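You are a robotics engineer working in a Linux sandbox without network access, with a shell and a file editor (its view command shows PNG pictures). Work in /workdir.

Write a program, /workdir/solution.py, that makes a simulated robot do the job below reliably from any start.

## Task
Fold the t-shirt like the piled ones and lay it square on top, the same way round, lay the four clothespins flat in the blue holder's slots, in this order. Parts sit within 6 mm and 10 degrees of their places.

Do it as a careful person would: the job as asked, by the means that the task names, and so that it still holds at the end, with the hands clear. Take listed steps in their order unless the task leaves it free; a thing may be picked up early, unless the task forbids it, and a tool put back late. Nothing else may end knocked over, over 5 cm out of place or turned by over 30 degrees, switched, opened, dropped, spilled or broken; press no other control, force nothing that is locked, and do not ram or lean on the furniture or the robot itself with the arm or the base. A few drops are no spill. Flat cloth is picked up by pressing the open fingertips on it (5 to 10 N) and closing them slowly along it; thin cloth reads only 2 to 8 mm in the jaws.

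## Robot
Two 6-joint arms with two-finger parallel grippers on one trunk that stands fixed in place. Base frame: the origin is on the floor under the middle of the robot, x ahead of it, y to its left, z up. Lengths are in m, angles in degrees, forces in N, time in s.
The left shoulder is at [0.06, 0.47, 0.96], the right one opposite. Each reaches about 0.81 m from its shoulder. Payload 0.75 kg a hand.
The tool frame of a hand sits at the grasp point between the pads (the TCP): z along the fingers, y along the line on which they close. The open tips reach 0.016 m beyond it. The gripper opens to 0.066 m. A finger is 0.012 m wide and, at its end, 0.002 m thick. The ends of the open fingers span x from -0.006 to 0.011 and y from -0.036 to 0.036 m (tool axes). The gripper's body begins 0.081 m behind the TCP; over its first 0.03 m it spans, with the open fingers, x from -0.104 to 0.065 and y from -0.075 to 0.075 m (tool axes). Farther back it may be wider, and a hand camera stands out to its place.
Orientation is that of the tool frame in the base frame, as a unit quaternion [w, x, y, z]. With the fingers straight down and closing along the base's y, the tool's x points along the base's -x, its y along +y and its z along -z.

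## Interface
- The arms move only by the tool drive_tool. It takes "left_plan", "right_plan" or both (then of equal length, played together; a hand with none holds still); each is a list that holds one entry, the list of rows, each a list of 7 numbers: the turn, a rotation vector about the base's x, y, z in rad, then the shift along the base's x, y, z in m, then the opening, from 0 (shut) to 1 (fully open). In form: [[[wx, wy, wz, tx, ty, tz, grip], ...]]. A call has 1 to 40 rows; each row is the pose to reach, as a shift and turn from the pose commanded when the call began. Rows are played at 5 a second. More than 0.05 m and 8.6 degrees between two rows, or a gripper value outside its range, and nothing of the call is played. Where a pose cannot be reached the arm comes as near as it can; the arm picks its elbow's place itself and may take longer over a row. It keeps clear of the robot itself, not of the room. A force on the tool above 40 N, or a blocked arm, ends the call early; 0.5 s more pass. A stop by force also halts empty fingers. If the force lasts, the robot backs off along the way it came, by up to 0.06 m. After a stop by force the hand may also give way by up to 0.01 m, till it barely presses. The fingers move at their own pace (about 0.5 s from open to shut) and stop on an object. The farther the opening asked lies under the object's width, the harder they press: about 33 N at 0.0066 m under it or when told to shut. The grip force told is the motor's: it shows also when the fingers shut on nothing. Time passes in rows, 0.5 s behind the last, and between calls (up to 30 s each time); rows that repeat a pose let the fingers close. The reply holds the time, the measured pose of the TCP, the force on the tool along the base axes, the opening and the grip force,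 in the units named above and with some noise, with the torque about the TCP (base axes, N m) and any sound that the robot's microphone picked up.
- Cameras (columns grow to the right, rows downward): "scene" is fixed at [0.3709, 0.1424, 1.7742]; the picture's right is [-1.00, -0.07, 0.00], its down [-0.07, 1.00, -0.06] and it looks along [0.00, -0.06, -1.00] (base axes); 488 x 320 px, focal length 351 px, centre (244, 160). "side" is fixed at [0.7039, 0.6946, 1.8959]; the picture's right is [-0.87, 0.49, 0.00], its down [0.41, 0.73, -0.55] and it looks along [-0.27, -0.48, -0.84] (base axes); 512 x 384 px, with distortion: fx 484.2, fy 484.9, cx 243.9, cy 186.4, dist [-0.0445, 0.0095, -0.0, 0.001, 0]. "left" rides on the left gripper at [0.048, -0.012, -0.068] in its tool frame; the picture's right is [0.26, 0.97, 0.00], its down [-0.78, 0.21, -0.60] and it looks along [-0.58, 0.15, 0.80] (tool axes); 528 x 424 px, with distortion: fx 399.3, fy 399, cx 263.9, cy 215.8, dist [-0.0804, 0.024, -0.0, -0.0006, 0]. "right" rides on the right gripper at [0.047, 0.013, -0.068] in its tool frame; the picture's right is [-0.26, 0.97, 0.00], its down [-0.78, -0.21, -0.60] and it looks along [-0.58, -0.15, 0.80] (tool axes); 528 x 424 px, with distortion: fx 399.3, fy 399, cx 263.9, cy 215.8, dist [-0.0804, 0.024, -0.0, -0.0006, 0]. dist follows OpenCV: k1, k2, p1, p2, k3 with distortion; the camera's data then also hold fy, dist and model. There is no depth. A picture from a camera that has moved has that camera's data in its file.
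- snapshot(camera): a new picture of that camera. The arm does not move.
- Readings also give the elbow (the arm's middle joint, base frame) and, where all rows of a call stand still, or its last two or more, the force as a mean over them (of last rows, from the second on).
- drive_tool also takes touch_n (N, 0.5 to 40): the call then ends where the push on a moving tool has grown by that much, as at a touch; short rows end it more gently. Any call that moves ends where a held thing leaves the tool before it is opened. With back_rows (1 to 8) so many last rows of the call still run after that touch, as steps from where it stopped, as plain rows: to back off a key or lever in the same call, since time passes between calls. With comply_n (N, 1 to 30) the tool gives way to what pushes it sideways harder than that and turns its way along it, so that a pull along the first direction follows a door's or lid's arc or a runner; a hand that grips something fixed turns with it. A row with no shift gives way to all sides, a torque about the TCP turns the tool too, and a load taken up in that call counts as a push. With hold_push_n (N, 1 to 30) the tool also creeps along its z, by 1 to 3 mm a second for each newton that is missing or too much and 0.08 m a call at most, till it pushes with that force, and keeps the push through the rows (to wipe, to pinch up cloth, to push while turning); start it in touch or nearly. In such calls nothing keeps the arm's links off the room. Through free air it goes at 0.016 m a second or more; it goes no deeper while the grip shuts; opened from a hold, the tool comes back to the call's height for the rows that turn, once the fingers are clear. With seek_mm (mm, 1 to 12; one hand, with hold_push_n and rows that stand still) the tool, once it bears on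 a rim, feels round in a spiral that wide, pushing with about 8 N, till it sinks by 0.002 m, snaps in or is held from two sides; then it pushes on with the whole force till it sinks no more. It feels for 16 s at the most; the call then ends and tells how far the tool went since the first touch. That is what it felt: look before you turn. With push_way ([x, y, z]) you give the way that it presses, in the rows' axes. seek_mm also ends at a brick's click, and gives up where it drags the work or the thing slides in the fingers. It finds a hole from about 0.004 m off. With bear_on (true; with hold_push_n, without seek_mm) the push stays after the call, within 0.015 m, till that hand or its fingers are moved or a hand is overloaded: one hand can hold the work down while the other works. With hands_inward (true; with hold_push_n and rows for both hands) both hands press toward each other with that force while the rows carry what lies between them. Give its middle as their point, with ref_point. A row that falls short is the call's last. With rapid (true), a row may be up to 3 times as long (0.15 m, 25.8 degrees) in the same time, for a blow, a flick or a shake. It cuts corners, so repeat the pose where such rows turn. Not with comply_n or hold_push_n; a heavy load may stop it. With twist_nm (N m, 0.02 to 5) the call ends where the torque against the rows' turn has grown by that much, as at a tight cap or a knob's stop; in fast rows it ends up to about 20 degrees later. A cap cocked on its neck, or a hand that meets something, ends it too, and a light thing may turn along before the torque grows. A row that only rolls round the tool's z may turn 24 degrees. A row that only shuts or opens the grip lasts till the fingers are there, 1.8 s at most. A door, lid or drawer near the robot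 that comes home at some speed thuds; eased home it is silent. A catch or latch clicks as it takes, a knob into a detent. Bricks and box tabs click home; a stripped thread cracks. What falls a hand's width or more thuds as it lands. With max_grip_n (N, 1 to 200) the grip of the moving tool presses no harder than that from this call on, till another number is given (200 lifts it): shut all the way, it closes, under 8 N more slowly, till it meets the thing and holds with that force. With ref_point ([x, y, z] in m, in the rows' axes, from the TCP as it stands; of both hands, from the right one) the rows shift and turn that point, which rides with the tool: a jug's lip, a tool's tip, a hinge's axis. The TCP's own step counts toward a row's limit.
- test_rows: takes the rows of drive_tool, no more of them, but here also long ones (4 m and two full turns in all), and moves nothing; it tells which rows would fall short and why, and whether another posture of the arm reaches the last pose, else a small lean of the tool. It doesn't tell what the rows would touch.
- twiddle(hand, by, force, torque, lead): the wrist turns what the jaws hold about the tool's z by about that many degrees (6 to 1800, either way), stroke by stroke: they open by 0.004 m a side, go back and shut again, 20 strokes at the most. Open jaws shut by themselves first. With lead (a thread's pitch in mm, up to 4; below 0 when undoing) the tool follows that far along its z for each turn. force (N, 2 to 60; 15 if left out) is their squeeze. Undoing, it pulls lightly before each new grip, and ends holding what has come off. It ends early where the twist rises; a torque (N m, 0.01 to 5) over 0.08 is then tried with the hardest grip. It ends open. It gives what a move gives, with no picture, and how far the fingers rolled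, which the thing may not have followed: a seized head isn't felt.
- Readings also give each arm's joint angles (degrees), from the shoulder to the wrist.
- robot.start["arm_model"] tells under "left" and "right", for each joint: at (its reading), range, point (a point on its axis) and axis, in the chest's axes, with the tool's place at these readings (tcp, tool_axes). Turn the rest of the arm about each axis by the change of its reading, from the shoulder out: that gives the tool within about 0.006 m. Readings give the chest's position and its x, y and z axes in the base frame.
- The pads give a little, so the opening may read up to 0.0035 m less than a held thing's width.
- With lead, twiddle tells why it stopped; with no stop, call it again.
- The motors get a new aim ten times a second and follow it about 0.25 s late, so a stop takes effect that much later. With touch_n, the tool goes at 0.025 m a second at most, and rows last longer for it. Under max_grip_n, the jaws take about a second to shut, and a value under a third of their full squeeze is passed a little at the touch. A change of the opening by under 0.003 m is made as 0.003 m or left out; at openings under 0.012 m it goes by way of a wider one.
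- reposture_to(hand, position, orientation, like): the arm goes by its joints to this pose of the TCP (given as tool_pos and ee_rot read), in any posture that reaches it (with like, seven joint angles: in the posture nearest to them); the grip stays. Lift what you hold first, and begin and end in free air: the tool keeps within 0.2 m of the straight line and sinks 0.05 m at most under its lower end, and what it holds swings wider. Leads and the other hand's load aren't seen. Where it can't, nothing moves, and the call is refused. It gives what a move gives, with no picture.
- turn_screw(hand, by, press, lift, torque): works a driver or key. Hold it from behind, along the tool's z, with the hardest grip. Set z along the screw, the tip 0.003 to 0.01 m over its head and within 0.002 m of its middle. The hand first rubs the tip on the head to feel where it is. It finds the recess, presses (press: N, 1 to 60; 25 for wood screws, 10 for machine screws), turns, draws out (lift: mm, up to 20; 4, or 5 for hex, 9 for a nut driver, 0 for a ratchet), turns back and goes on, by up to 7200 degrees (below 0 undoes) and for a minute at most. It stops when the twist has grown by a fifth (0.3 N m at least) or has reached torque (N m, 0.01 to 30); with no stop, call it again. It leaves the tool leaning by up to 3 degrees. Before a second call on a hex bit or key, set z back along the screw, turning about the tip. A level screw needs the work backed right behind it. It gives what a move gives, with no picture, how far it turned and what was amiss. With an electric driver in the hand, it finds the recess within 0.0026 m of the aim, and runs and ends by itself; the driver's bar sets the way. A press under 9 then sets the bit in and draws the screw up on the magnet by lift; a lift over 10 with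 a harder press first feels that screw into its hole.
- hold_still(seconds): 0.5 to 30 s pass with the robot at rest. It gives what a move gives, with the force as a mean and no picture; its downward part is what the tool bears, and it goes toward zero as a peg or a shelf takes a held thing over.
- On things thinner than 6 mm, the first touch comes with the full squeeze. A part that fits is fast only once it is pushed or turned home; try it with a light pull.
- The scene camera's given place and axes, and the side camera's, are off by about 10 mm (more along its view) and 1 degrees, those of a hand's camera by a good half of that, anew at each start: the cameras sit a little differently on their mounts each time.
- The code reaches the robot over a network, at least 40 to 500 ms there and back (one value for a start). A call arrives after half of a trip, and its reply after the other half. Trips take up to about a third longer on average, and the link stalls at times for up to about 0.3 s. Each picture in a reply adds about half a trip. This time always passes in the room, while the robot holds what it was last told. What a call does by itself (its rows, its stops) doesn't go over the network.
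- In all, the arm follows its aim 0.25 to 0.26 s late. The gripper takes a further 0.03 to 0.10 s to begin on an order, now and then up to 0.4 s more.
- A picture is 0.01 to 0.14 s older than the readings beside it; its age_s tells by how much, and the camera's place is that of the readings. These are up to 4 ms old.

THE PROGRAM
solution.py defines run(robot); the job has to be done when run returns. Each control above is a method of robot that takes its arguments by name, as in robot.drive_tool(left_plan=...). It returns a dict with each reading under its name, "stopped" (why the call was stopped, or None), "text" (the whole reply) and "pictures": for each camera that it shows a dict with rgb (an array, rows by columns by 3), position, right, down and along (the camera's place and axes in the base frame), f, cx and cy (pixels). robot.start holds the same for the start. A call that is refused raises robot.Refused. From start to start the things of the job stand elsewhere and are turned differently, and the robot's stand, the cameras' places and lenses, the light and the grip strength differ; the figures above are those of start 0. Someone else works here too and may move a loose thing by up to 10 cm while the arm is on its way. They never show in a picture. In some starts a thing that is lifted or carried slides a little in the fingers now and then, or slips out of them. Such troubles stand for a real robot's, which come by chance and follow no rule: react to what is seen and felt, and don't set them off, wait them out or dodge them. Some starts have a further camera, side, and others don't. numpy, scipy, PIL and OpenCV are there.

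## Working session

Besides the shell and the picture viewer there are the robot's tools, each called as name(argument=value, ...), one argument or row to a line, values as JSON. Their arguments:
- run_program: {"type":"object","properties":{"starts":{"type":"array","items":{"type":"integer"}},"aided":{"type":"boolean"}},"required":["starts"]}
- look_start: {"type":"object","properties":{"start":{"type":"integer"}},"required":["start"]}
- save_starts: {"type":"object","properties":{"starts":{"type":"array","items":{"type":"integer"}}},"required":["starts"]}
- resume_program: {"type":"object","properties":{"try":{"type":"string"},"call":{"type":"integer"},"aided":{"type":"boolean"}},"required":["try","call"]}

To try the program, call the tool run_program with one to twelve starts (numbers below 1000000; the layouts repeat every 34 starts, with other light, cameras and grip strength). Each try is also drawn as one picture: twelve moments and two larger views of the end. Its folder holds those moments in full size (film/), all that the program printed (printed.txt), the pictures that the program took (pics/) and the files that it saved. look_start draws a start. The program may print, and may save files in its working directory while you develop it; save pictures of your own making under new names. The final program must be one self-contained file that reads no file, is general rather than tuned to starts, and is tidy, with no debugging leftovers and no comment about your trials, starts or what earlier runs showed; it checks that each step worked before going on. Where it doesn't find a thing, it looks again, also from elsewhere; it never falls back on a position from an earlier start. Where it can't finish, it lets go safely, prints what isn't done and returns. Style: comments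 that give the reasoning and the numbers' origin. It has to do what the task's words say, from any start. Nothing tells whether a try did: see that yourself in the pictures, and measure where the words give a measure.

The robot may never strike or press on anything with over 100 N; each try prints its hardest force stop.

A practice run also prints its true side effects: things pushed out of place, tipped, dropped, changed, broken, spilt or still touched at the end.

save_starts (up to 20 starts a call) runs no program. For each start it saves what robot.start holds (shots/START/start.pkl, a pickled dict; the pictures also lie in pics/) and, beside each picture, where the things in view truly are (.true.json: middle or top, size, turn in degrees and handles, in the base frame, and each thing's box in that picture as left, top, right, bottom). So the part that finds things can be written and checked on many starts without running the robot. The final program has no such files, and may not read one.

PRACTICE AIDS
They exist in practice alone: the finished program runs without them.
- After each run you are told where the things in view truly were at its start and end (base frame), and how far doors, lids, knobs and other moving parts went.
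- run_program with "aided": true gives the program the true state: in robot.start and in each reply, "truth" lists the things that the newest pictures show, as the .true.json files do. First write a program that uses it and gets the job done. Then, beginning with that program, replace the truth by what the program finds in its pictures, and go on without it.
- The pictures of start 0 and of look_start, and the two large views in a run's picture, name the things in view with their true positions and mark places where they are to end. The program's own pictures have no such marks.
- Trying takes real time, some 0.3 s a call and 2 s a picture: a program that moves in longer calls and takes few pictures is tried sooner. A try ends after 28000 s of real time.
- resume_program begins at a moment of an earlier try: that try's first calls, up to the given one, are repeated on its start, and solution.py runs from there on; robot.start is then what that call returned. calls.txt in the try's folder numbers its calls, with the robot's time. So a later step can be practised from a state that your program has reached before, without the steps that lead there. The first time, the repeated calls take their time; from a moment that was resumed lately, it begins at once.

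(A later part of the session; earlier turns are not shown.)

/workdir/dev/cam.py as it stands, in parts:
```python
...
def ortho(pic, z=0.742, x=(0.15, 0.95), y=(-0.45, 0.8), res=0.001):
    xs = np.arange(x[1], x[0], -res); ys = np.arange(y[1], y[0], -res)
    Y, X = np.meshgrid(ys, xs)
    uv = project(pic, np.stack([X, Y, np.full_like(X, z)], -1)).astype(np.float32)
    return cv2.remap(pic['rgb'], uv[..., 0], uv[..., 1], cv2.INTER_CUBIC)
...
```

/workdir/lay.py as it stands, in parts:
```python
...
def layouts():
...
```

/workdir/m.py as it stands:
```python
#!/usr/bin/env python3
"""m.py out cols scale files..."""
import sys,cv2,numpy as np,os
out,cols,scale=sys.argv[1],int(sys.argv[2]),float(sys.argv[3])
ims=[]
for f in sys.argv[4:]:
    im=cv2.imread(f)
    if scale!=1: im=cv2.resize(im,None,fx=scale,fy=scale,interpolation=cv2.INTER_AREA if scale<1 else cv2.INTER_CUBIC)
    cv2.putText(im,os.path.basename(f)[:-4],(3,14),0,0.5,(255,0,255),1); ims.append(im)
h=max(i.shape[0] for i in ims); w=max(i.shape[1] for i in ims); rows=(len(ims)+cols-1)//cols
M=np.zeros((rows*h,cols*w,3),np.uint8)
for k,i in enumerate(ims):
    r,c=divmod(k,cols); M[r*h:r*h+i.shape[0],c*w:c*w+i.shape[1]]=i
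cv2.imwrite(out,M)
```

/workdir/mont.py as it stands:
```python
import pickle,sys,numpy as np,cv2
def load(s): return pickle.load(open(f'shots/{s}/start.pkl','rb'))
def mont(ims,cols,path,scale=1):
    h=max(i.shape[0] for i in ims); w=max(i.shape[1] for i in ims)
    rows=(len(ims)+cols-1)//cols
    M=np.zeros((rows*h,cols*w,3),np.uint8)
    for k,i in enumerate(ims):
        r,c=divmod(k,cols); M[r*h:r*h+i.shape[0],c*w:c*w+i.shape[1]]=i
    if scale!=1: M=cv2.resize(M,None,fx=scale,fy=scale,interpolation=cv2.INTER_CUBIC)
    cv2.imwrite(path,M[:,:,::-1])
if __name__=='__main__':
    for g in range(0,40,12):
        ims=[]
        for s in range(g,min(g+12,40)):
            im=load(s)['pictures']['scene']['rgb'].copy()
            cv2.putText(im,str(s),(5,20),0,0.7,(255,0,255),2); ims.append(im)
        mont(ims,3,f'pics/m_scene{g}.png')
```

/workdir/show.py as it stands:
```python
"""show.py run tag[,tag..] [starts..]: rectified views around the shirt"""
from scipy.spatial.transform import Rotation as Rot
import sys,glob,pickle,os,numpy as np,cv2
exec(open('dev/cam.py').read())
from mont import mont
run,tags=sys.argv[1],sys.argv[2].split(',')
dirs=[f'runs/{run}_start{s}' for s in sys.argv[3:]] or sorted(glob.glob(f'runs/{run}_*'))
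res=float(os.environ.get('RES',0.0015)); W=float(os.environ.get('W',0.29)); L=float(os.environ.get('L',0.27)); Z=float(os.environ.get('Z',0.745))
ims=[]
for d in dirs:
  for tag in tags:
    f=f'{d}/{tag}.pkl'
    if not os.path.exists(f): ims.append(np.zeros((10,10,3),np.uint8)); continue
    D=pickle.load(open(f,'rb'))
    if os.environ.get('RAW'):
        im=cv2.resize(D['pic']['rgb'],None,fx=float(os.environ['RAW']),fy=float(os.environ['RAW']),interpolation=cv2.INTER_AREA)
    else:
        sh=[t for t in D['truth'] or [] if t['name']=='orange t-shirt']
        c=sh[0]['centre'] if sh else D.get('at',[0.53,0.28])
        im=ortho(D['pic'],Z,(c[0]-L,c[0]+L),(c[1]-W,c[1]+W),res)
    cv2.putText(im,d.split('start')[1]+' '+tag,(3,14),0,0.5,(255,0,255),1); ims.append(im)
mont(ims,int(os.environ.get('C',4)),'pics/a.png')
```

View /workdir/start0/pics/000_side.png

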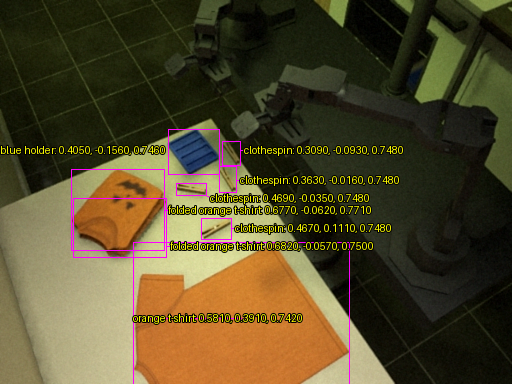

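```bash
cd /workdir; for s in 3 9 30 2; do echo == $s; grep -E "^(hover|low|pinch|press|slid)" runs/018_start$s/log.txt | sed -E 's/w=[0-9]+ //; s/q=\[[^]]*\]//; s/ +/ /g' | cut -c1-130 | head -22; done
```

```text
== 3
hover t=53.5 l tip=[295.5 226. 14.4] z=[ 0.07 -0.12 -0.99] F=[ 3.9 0.7 -1.3] gap=0.0217 gf=0.1 
low t=54.6 l tip=[297.8 228.3 8.7] z=[ 0.08 -0.12 -0.99] F=[-4.8 0.7 1.6] gap=0.0217 gf=0.1 
pinch t=59.1 l tip=[303.3 228.2 3.2] z=[ 0.1 -0.13 -0.99] F=[-3.1 -0.2 7.3] gap=0.0023 gf=26.1 
press t=75.9 l tip=[223.9 59.5 6.7] z=[ 0.01 -0.01 -1. ] F=[-1.3 0.8 8.2] gap=0.0661 gf=0.0 
slid t=77.8 l tip=[227.3 137.7 6.4] z=[ 0.02 -0.01 -1. ] F=[ 4.2 -3. 5.1] gap=0.0661 gf=0.0 
hover t=91.2 l tip=[ 303.1 -226.3 13.7] z=[ 0.42 -0.11 -0.9 ] F=[ 2.2 -1.8 0.2] gap=0.0217 gf=0.0 
low t=92.2 l tip=[ 302.2 -225.3 7. ] z=[ 0.42 -0.11 -0.9 ] F=[-4.6 2.2 8.5] gap=0.0217 gf=0.0 
pinch t=100.1 l tip=[ 304.5 -226.3 7. ] z=[ 0.43 -0.12 -0.89] F=[-3. 2.3 7. ] gap=0.0027 gf=6.6 
press t=120.0 l tip=[235. -0.5 7. ] z=[ 0. -0.25 -0.97] F=[-3.2 1.2 7.8] gap=0.0654 gf=0.0 
slid t=122.2 l tip=[ 254.2 -162. 7.6] z=[ 0. -0.24 -0.97] F=[-5.6 4.8 6.7] gap=0.0657 gf=0.0 
low t=152.5 r tip=[ 22.4 -66. 10.1] z=[ 0.1 0.23 -0.97] F=[ 1. -0.1 1.7] gap=0.0319 gf=0.2 
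pinch t=155.1 r tip=[ 23.7 -54.5 3.3] z=[ 0.1 0.23 -0.97] F=[-4.6 -8.1 7.7] gap=0.0049 gf=5.6 
low t=162.2 l tip=[24.4 85.7 11. ] z=[-0.01 -0.21 -0.98] F=[-2.8 -0.4 2.4] gap=0.0319 gf=0.1 
pinch t=164.9 l tip=[31.8 77.1 8.4] z=[ 0. -0.22 -0.97] F=[-0.5 1.1 6.9] gap=0.0049 gf=26.1 
press t=201.4 l tip=[117.4 1.3 11.6] z=[-0. 0. -1.] F=[-0.4 0.6 4.8] gap=0.0657 gf=0.1 
slid t=210.2 l tip=[ 23.6 -50.8 10.8] z=[-0.01 0.01 -1. ] F=[-2.9 4.5 7.4] gap=0.0657 gf=0.1 
low t=243.5 r tip=[ 51.1 -95.6 23.4] z=[-0.04 0.3 -0.95] F=[0.3 0.1 1.5] gap=0.0399 gf=0.0 
pinch t=246.1 r tip=[ 56.8 -85.7 6.7] z=[-0.03 0.31 -0.95] F=[-1.8 -5.7 7.6] gap=0.0027 gf=25.6 
low t=249.1 l tip=[48.8 86.6 15.4] z=[ 0.06 -0.3 -0.95] F=[-1.2 0.8 1.3] gap=0.0399 gf=0.1 
pinch t=251.8 l tip=[51.6 73.2 6.5] z=[ 0.07 -0.29 -0.95] F=[-2.7 4.3 7.9] gap=0.0084 gf=7.3 
== 9
hover t=50.9 l tip=[299. 228.9 12.5] z=[ 0.07 -0.12 -0.99] F=[ 3.6 0.6 -2.5] gap=0.0215 gf=0.0 
low t=51.9 l tip=[300.8 228. 8.2] z=[ 0.08 -0.12 -0.99] F=[ 1.1 -0.3 1.2] gap=0.0215 gf=0.0 
pinch t=54.6 l tip=[299.5 228.6 4.7] z=[ 0.08 -0.11 -0.99] F=[ 0.3 -0.2 2.7] gap=0.0089 gf=0.9 stopped in row 6 (left hand): the h
hover t=74.2 l tip=[ 302.1 -215.7 11.7] z=[ 0.23 0.02 -0.97] F=[-2.8 2.5 -1.5] gap=0.0218 gf=0.1 
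low t=75.2 l tip=[ 306.1 -215.5 8.2] z=[ 0.24 0.01 -0.97] F=[ 1.7 -1.1 0. ] gap=0.0218 gf=0.1 
pinch t=78.6 l tip=[ 310. -215.5 6.9] z=[ 0.25 0.01 -0.97] F=[-1.1 -0.8 7.3] gap=0.0033 gf=27.4 
press t=98.5 l tip=[236.7 -1.2 8.4] z=[ 0.01 -0.01 -1. ] F=[-2.4 1.9 6.7] gap=0.0659 gf=0.1 
slid t=100.5 l tip=[333.3 -91.3 9.4] z=[ 0. 0. -1.] F=[-5.4 5.2 6.4] gap=0.0659 gf=0.6 
low t=133.7 r tip=[ 26.5 -93.3 42.8] z=[ 0.48 0.23 -0.84] F=[-0.5 0.6 1.3] gap=0.0314 gf=0.2 
pinch t=134.8 r tip=[ 26.5 -93.5 42.6] z=[ 0.48 0.23 -0.84] F=[0.5 0. 0.4] gap=0.0314 gf=0.0 
low t=141.5 l tip=[21.1 59. 9.6] z=[-0.01 -0.14 -0.99] F=[0.5 0.2 0.9] gap=0.0318 gf=0.0 
pinch t=144.1 l tip=[21.8 51. 5. ] z=[ 0. -0.14 -0.99] F=[-0.4 2.8 8.2] gap=0.003 gf=26.7 
press t=181.7 l tip=[157.2 0.2 11.2] z=[-0.01 0.01 -1. ] F=[-1. 1.2 5.6] gap=0.0659 gf=0.0 
slid t=190.0 l tip=[101.7 -28.3 10.8] z=[-0. -0. -1.] F=[-3.8 4.2 8.3] gap=0.0659 gf=0.0 
low t=222.4 r tip=[ 48.4 -78.8 19.1] z=[ 0.2 0.29 -0.94] F=[-0.3 -0.7 1.2] gap=0.04 gf=0.0 
pinch t=225.0 r tip=[ 51.4 -63. 7.7] z=[ 0.2 0.3 -0.93] F=[-3.4 -8.3 6. ] gap=0.0041 gf=26.0 
low t=227.7 l tip=[49.2 84.8 13.8] z=[ 0.01 -0.23 -0.97] F=[ 0.8 -0.7 1.7] gap=0.04 gf=0.1 
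pinch t=230.4 l tip=[50.2 77.6 5.3] z=[ 0.01 -0.23 -0.97] F=[-0.4 3.4 5.8] gap=0.0067 gf=3.8 
== 30
hover t=44.1 l tip=[297.3 231. 12.9] z=[ 0.08 -0.11 -0.99] F=[ 0.2 0.5 -2.9] gap=0.0217 gf=0.1 
low t=45.0 l tip=[303.9 226.2 13.6] z=[ 0.1 -0.11 -0.99] F=[ 0.1 -0.3 1.1] gap=0.0217 gf=0.1 
pinch t=48.3 l tip=[308.1 224.5 5.5] z=[ 0.12 -0.11 -0.99] F=[-2.7 -0.1 7.9] gap=0.0 gf=25.5 
hover t=66.1 l tip=[ 301.8 -229.6 13.6] z=[ 0.44 -0.1 -0.89] F=[ 6.2 -5.1 -2.4] gap=0.022 gf=0.1 
low t=66.8 l tip=[ 301.5 -230.8 13.2] z=[ 0.44 -0.1 -0.89] F=[ 2.4 -2.5 0. ] gap=0.022 gf=0.1 
pinch t=69.4 l tip=[ 304.7 -232.5 6. ] z=[ 0.46 -0.11 -0.88] F=[-2.1 1.5 7.8] gap=0.002 gf=26.1 
press t=91.0 l tip=[230.2 -0.6 4.8] z=[ 0. -0.14 -0.99] F=[-2.5 1.6 9.9] gap=0.0655 gf=0.0 
slid t=93.5 l tip=[ 263.5 -193.6 5.2] z=[-0.01 -0.12 -0.99] F=[-6.2 4.8 6.2] gap=0.0658 gf=0.1 
low t=122.8 r tip=[ 25.6 -150.7 11.8] z=[ 0.01 0.19 -0.98] F=[-4.7 -7.1 0.9] gap=0.0215 gf=0.0 
pinch t=125.1 r tip=[ 30. -144.7 4. ] z=[ 0.02 0.19 -0.98] F=[ -6.7 -10. 7.1] gap=0.0 gf=25.1 
low t=130.1 l tip=[27.5 84. 14.9] z=[ 0.02 -0.18 -0.98] F=[-0.3 -1.1 1.3] gap=0.022 gf=0.0 
pinch t=132.5 l tip=[29.7 81.6 3.3] z=[ 0.03 -0.18 -0.98] F=[-1.1 2.3 6.8] gap=0.0009 gf=0.1 
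press t=165.6 l tip=[175.4 -0.6 4.2] z=[ 0. -0. -1.] F=[-4.7 3.5 8.7] gap=0.0658 gf=0.2 
slid t=174.2 l tip=[ 83.8 -57.8 4.9] z=[-0.03 0.02 -1. ] F=[-5.5 4.9 7. ] gap=0.0653 gf=0.1 
low t=201.2 r tip=[ 48.4 -64.5 13.7] z=[ 0.1 0.25 -0.96] F=[-0.1 -0.3 1.1] gap=0.0304 gf=0.2 
pinch t=203.6 r tip=[ 49.6 -52.2 7. ] z=[ 0.11 0.26 -0.96] F=[-3.8 -8.5 7.3] gap=0.0035 gf=4.2 
low t=208.0 l tip=[ 49.4 121.7 16.3] z=[-0.06 -0.25 -0.97] F=[-1.1 0.5 1.5] gap=0.0302 gf=0.1 
pinch t=210.4 l tip=[ 51.7 114.4 4. ] z=[-0.05 -0.26 -0.96] F=[-2.4 3.3 11.7] gap=0.0014 gf=0.1 
== 2
hover t=48.7 l tip=[301.1 229.9 11.6] z=[ 0.09 -0.12 -0.99] F=[ 6.9 -0.5 -1.6] gap=0.0222 gf=0.0 
low t=49.7 l tip=[298.2 230.7 5.6] z=[ 0.09 -0.11 -0.99] F=[2.1 2. 5. ] gap=0.0222 gf=0.1 
pinch t=52.4 l tip=[300.5 228.5 5.4] z=[ 0.1 -0.11 -0.99] F=[-2.2 1.1 6. ] gap=0.0023 gf=25.4 
press t=69.5 l tip=[222.3 61.6 7.2] z=[ 0. -0. -1.] F=[-2.8 0.8 7.7] gap=0.0655 gf=0.0 
slid t=71.4 l tip=[226.3 158. 7.3] z=[ 0.02 -0. -1. ] F=[ 5. -3.5 5.9] gap=0.0659 gf=0.1 
hover t=86.3 l tip=[ 301.4 -226.9 12.1] z=[ 0.46 -0.11 -0.88] F=[ 4. -3.6 -1. ] gap=0.0218 gf=0.0 
low t=87.2 l tip=[ 303.4 -227.4 7.2] z=[ 0.47 -0.12 -0.88] F=[-5.3 4.7 2.3] gap=0.0218 gf=0.1 
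pinch t=90.8 l tip=[ 309.9 -228.8 7. ] z=[ 0.49 -0.12 -0.86] F=[-5.2 3.8 8.2] gap=0.002 gf=30.6 
press t=114.3 l tip=[234.4 -1.6 8.3] z=[ 0.01 -0.33 -0.94] F=[-3.7 0.6 7.5] gap=0.0655 gf=0.0 
slid t=117.1 l tip=[ 222.6 -213.7 8.4] z=[ 0. -0.32 -0.95] F=[-6. 4.7 6.5] gap=0.0659 gf=0.3 
low t=149.1 r tip=[ 17.6 -76.6 46.2] z=[ 0.67 0.16 -0.73] F=[-0.6 0.2 0.4] gap=0.0261 gf=0.0 
pinch t=151.1 r tip=[ 17.7 -77. 41.4] z=[ 0.67 0.16 -0.73] F=[0.9 3.5 1.5] gap=0.0211 gf=0.0 
low t=155.3 l tip=[24. 89. 9.8] z=[-0.05 -0.17 -0.98] F=[ 0.7 -0.9 2.6] gap=0.0257 gf=0.0 
pinch t=157.8 l tip=[25.7 86.2 7. ] z=[-0.04 -0.17 -0.98] F=[1.5 1.2 7.3] gap=0.0047 gf=6.4 
```

```bash
cd /workdir; python3 - <<'E'
import json,glob
d=json.load(open('shots/0/pics/'+sorted(__import__('os').listdir('shots/0/pics'))[0].split('.')[0].replace('left','side')+'.true.json'))
d=d['things'] if isinstance(d,dict) and 'things' in d else d
seen=set()
for t in d:
    if t['name'] in seen: continue
    seen.add(t['name']); print(json.dumps(t)[:900])
E
ls runs/018_start3; tail -5 runs/018_start3/calls.txt | cut -c1-200
```

```text
{"name": "orange t-shirt", "centre": [0.581, 0.391, 0.742], "corners": [[0.346, 0.553, 0.742], [0.353, 0.22, 0.742], [0.701, 0.141, 0.743], [0.691, 0.646, 0.743]], "top_z": 0.748, "own_corners": [[0.353, 0.22, 0.742], [0.346, 0.553, 0.742], [0.691, 0.646, 0.743], [0.701, 0.141, 0.743]], "lies_open": 1.0, "neck": [0.784, 0.395, 0.742], "box": [133, 242, 349, 391]}
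{"name": "blue holder", "centre": [0.405, -0.156, 0.746], "size": [0.132, 0.106, 0.013], "yaw": -85.0, "tilt": 0, "foot_top_z": [0.74, 0.753], "box": [168, 129, 219, 174]}
{"name": "clothespin", "centre": [0.363, -0.016, 0.748], "size": [0.084, 0.016, 0.016], "yaw": 87.0, "tilt": 0, "foot_top_z": [0.74, 0.756], "box": [219, 166, 236, 192]}
{"name": "folded orange t-shirt", "centre": [0.677, -0.062, 0.771], "size": [0.189, 0.229, 0.021], "yaw": -59.0, "tilt": 0, "foot_top_z": [0.761, 0.782], "box": [71, 169, 164, 250]}
C0.pkl
C1.pkl
C2.pkl
C3.pkl
C4.pkl
C5.pkl
C6.pkl
C7.pkl
C8.pkl
C9.pkl
V1b.pkl
V2.pkl
V2b.pkl
V3.pkl
V4.pkl
V5.pkl
calls.txt
down.pkl
e1.pkl
e2.pkl
end.pkl
film
film.png
hl22.pkl
hl8.pkl
hr22.pkl
hr8.pkl
log.txt
lv.pkl
pics
printed.txt
rv.pkl
solution.py
top.pkl
y0.pkl
y1.pkl
y2.pkl
y3.pkl
y4.pkl
140 302.2 s drive_tool
141 304.1 s drive_tool
142 304.5 s snapshot
143 307.7 s drive_tool
144 308.0 s snapshot
```

```bash
cd /workdir; C=4 RES=0.0014 W=0.2 L=0.25 python3 show.py 018 V2,V2b,V3,V4,e2,y3,y4,V5 3; grep '>>' runs/018_start3/log.txt
```

```text
>> lv [(0, -167, 2), (0, 167, 2), (347, 253, 3), (347, -252, 3), (435, 0, 2)] 1.0 8
>> V1b [(1, -86, 2), (17, 140, 19), (357, 21, 14), (330, -176, 2), (424, 70, 2)] 0.76 28
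>> rv [(1, -86, 2), (17, 140, 19), (357, 21, 14), (330, -176, 2), (424, 70, 2)] 0.76 28
>> V2 [(3, 10, 7), (18, 141, 19), (355, 30, 20), (362, 85, 17), (424, 59, 2)] 0.51 38
>> V2b [(13, -101, 7), (56, 26, 17), (370, -133, 20), (377, -78, 17), (439, -105, 2)] 0.5 38
>> top [(-2, -19, 208), (-1, 51, 207), (188, -22, 20), (188, 34, 17), (256, 11, 2)] 0.36 226
>> down [(236, -90, 23), (211, 82, 25), (195, -22, 18), (196, 34, 12), (260, 13, 2)] 0.29 57
>> V3 [(220, -70, 8), (167, 86, 29), (167, -11, 19), (156, 43, 12), (224, 35, 2)] 0.3 47
>> V4 [(38, 89, 4), (67, -74, 27), (81, 19, 16), (86, -35, 9), (17, -14, 2)] 0.31 46
>> y1 [(24, 150, 66), (-7, -4, 53), (-42, 82, 50), (-63, 29, 47), (27, 58, 92)] 0.26 93
>> y2 [(46, 126, 16), (-6, -7, 53), (-41, 82, 51), (-62, 28, 47), (37, 52, 74)] 0.26 88
>> y3 [(96, 94, 29), (43, -59, 47), (19, 35, 50), (-9, -17, 47), (97, 13, 43)] 0.28 80
>> V5 [(97, 95, 29), (42, -58, 47), (19, 35, 50), (-9, -17, 47), (99, 16, 43)] 0.29 79
```

View /workdir/pics/a.png

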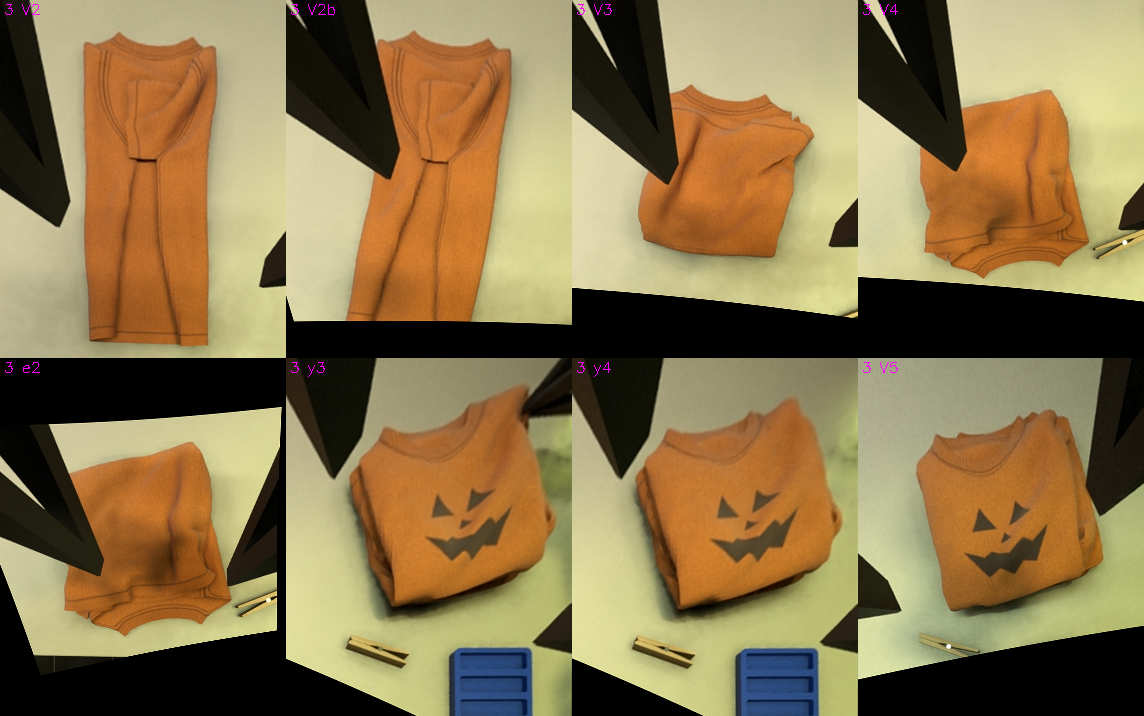

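```bash
cd /workdir; cat dev/cam.py | head -40; cat > t.py <<'E'
import pickle,numpy as np,cv2,sys
from scipy.spatial.transform import Rotation as Rot
exec(open('dev/cam.py').read())
from mont import mont
from lay import layouts
Ls=layouts(); ims=[]
for s in list(range(34)):
    d=pickle.load(open(f'shots/{s}/start.pkl','rb')); p=d['pictures']['scene']
    im=ortho(p,0.745,(0.12,0.88),(-0.5,0.2),0.004)
    cv2.putText(im,str(s),(3,14),0,0.5,(255,0,255),1); ims.append(im)
mont(ims,7,'pics/a.png')
E
python3 t.py
```

```text
def project(pic, P):
    P = np.asarray(P, float) - pic['position']
    z = P @ pic['along']; zz = np.maximum(z, 1e-3); x = P @ pic['right'] / zz; y = P @ pic['down'] / zz
    if 'dist' in pic:
        k1, k2, p1, p2, k3 = pic['dist']; r2 = np.minimum(x * x + y * y, 1.5)
        g = 1 + k1 * r2 + k2 * r2 ** 2 + k3 * r2 ** 3
        x, y = x * g + 2 * p1 * x * y + p2 * (r2 + 2 * x * x), y * g + p1 * (r2 + 2 * y * y) + 2 * p2 * x * y
    uv = np.stack([pic['cx'] + pic['f'] * x, pic['cy'] + pic.get('fy', pic['f']) * y], -1)
    return np.clip(uv, -1e4, 1e4)
def unproject(pic, uv):
    K = np.array([[pic['f'], 0, pic['cx']], [0, pic.get('fy', pic['f']), pic['cy']], [0, 0, 1]], float)
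    n = cv2.undistortPoints(np.asarray(uv, float).reshape(-1, 1, 2), K, np.array(pic.get('dist', [0] * 5), float)).reshape(-1, 2)
    return np.c_[n, np.ones(len(n))]
def axes(pic): return np.stack([pic['right'], pic['down'], pic['along']], 1)
def on_plane(pic, uv, z):
    d = unproject(pic, uv) @ axes(pic).T
    return pic['position'] + d * ((z - pic['position'][2]) / np.minimum(d[:, 2], -1e-3))[:, None]
def moved(pic, dp=(0, 0, 0), rv=(0, 0, 0)):
    Q = Rot.from_rotvec(rv).as_matrix()
    return dict(pic, position=pic['position'] + dp, right=Q @ pic['right'], down=Q @ pic['down'], along=Q @ pic['along'])
def ortho(pic, z=0.742, x=(0.15, 0.95), y=(-0.45, 0.8), res=0.001):
    xs = np.arange(x[1], x[0], -res); ys = np.arange(y[1], y[0], -res)
    Y, X = np.meshgrid(ys, xs)
    uv = project(pic, np.stack([X, Y, np.full_like(X, z)], -1)).astype(np.float32)
    return cv2.remap(pic['rgb'], uv[..., 0], uv[..., 1], cv2.INTER_CUBIC)
def classes(rgb):
    f = cv2.GaussianBlur(rgb.astype(np.float32), (0, 0), 0.8); R, G, B = f[..., 0], f[..., 1], f[..., 2]
    red = (R - G) / (R + G + 30)
    cloth = (red > 0.125) & (R > 60)
    table = (red < 0.07) & (G > 85) & (B < G + 15)
    return cloth, table
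def cloth_edge(pic):
    """pixels where cloth meets bare table"""
    cloth, table = classes(pic['rgb'])
    cloth = cv2.morphologyEx(cloth.astype(np.uint8), cv2.MORPH_OPEN, np.ones((3, 3), np.uint8))
    cs, _ = cv2.findContours(cloth, cv2.RETR_EXTERNAL, cv2.CHAIN_APPROX_NONE)
    near = cv2.dilate(table.astype(np.uint8), np.ones((7, 7), np.uint8))
    H, W = cloth.shape; out = [np.zeros((0, 2))]
    for c in cs:
        if cv2.contourArea(c) < 150: continue
```

View /workdir/pics/a.png

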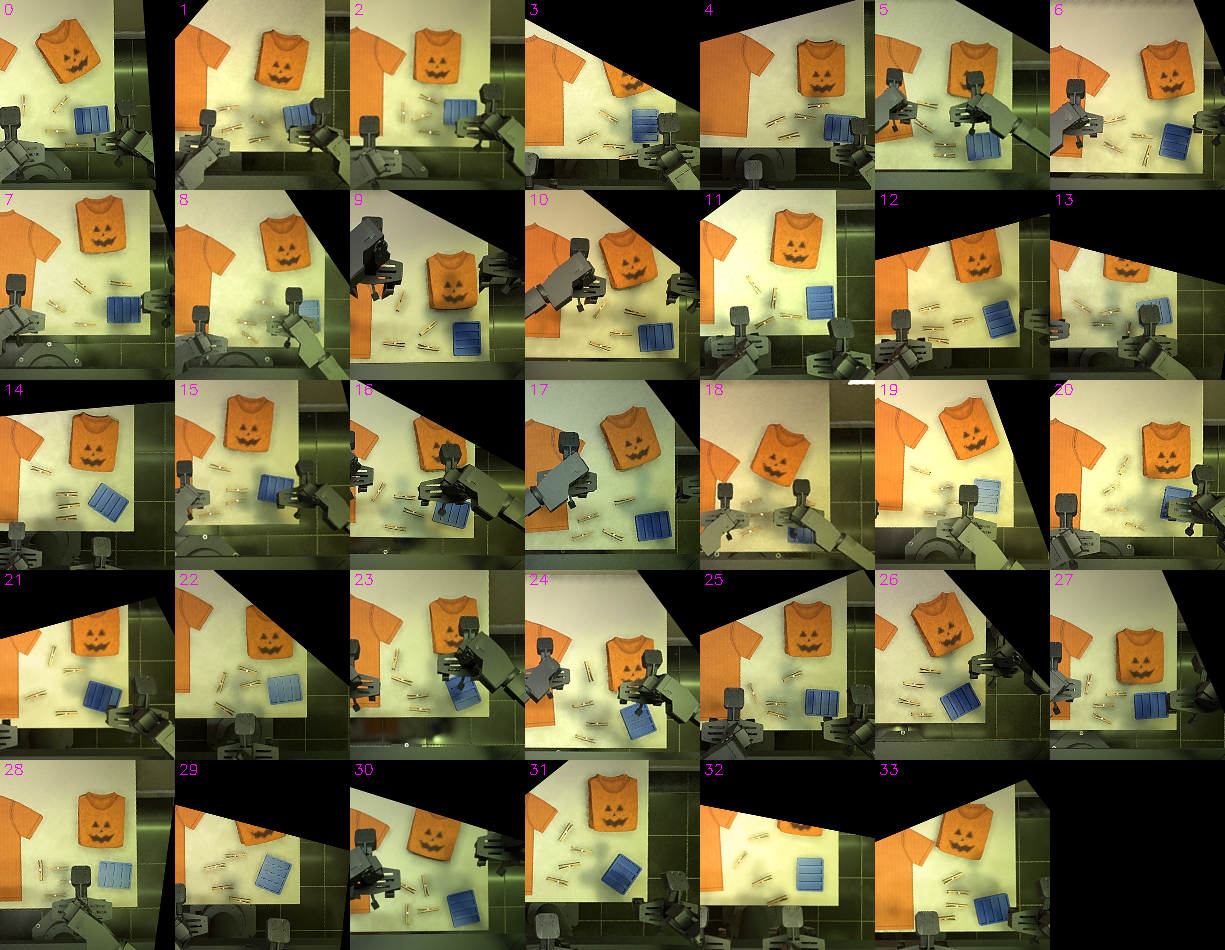

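```bash
cd /workdir; grep -h SHORT runs/01[0-8]*/log.txt | sed -E 's/[0-9.-]+//g; s/ +/ /g' | cut -c1-150 | sort | uniq -c | sort -rn | head; grep -l "the h" runs/01[0-8]*/log.txt | wc -l; grep -h -B1 "SHORT.*the h" runs/01[0-8]*/log.txt | cut -c1-170 | head -30; head -c 1500 runs/018_start9/calls.txt | tail -c 600
```

```text
     28  SHORT right [ ] ['rightan: row (row : joint at its end ( is at the shoulder); short by m and degrees)']
     17  SHORT left [ ] None ['left hand out of reach, approached as far as the arm can: row (row : joint at its end ( is at the shoulder); short by m and deg
     15  SHORT right [ ] None ['left hand out of reach, approached as far as the arm can: row (row : joint at its end ( is at the shoulder); short by m and de
     14  SHORT left [ ] ['left n: row (row : joint at its end ( is at the shoulder); short by m and degrees)']
      7  SHORT right [ ] None []
      7  SHORT right [ ] None ['right hand out of reach, approached as far as the arm can: row (row : joint at its end ( is at the shoulder); short by m and d
      6  SHORT left [ ] []
      5  SHORT left [ ] None ['right hand out of reach, approached as far as the arm can: row (row : joint at its end ( is at the shoulder); short by m and de
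      4  SHORT right [ ] []
      4  SHORT right [ ] ['left n: row (row : joint at its end ( is at the shoulder); short by m and degrees)']
9
   SHORT right 0.028 [ 0.54  -0.069  1.03 ] None ['right hand out of reach, approached as far as the arm can: row 30 (row 30: the arm is stretched; short by 0.005 m and 2
   SHORT left 0.033 [ 0.634 -0.078  1.03 ] stopped in row 13 (left hand): the held thing left the tool; the commanded pose is now the measured one []
   SHORT right 0.032 [ 0.713 -0.215  1.03 ] stopped in row 13 (left hand): the held thing left the tool; the commanded pose is now the measured one []
_tool
46 74.2 s drive_tool
47 75.2 s drive_tool
48 78.6 s drive_tool
49 81.7 s drive_tool
50 82.9 s drive_tool
51 84.1 s drive_tool
52 85.9 s drive_tool
53 88.9 s drive_tool
54 89.2 s snapshot
55 94.4 s drive_tool
56 95.6 s drive_tool
57 96.6 s drive_tool
58 98.5 s drive_tool
59 100.5 s drive_tool
60 101.7 s drive_tool
61 105.0 s drive_tool
62 105.3 s snapshot
63 107.4 s drive_tool
64 107.7 s snapshot
65 115.9 s drive_tool
66 124.0 s drive_tool
67 126.0 s drive_tool
68 127.2 s drive_tool
69 128.2 s drive_tool
70 129.3 s drive_tool
71 130.3 s drive_tool
72 131.3 s drive_tool
73 132.3 s drive_to
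```

```bash
cd /workdir; ./m.py pics/a.png 3 0.8 shots/0/pics/*right.png shots/8/pics/*right.png shots/19/pics/*right.png shots/22/pics/*right.png shots/14/pics/*right.png shots/28/pics/*right.png; grep -rh "slot" runs/018_start3/printed.txt start0/pics/*.json | head -3
```

```text
(no output)
```

View /workdir/pics/a.png

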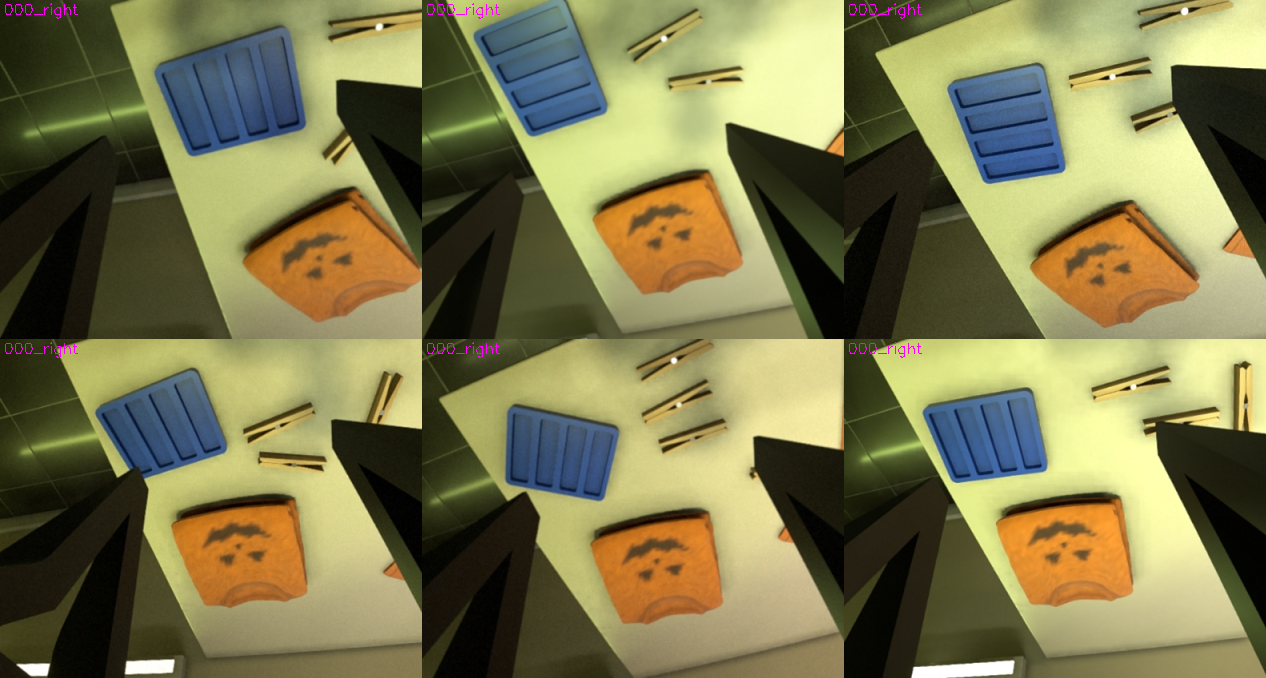

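```bash
cd /workdir; cat > t.py <<'E'
import pickle,numpy as np,cv2,sys
from mont import mont
ims=[]
for s in [2,5,17,18,32,37]:
    d=pickle.load(open(f'shots/{s}/start.pkl','rb')); rgb=d['pictures']['right']['rgb'][:260]
    r,g,b=cv2.split(cv2.GaussianBlur(rgb.astype(np.float32),(0,0),1.0))
    red=(r-g)/(r+g+30); blue=(b-r)/(b+r+30)
    v=lambda x,lo,hi: cv2.applyColorMap((np.clip((x-lo)/(hi-lo),0,1)*255).astype(np.uint8),cv2.COLORMAP_JET)[...,::-1].copy()
    ims+=[rgb,v(red,-0.1,0.2),v(blue,-0.5,0.5)]
mont([cv2.resize(i,None,fx=.75,fy=.75,interpolation=cv2.INTER_AREA) for i in ims],3,'pics/a.png')
E
python3 t.py
```

```text
(no output)
```

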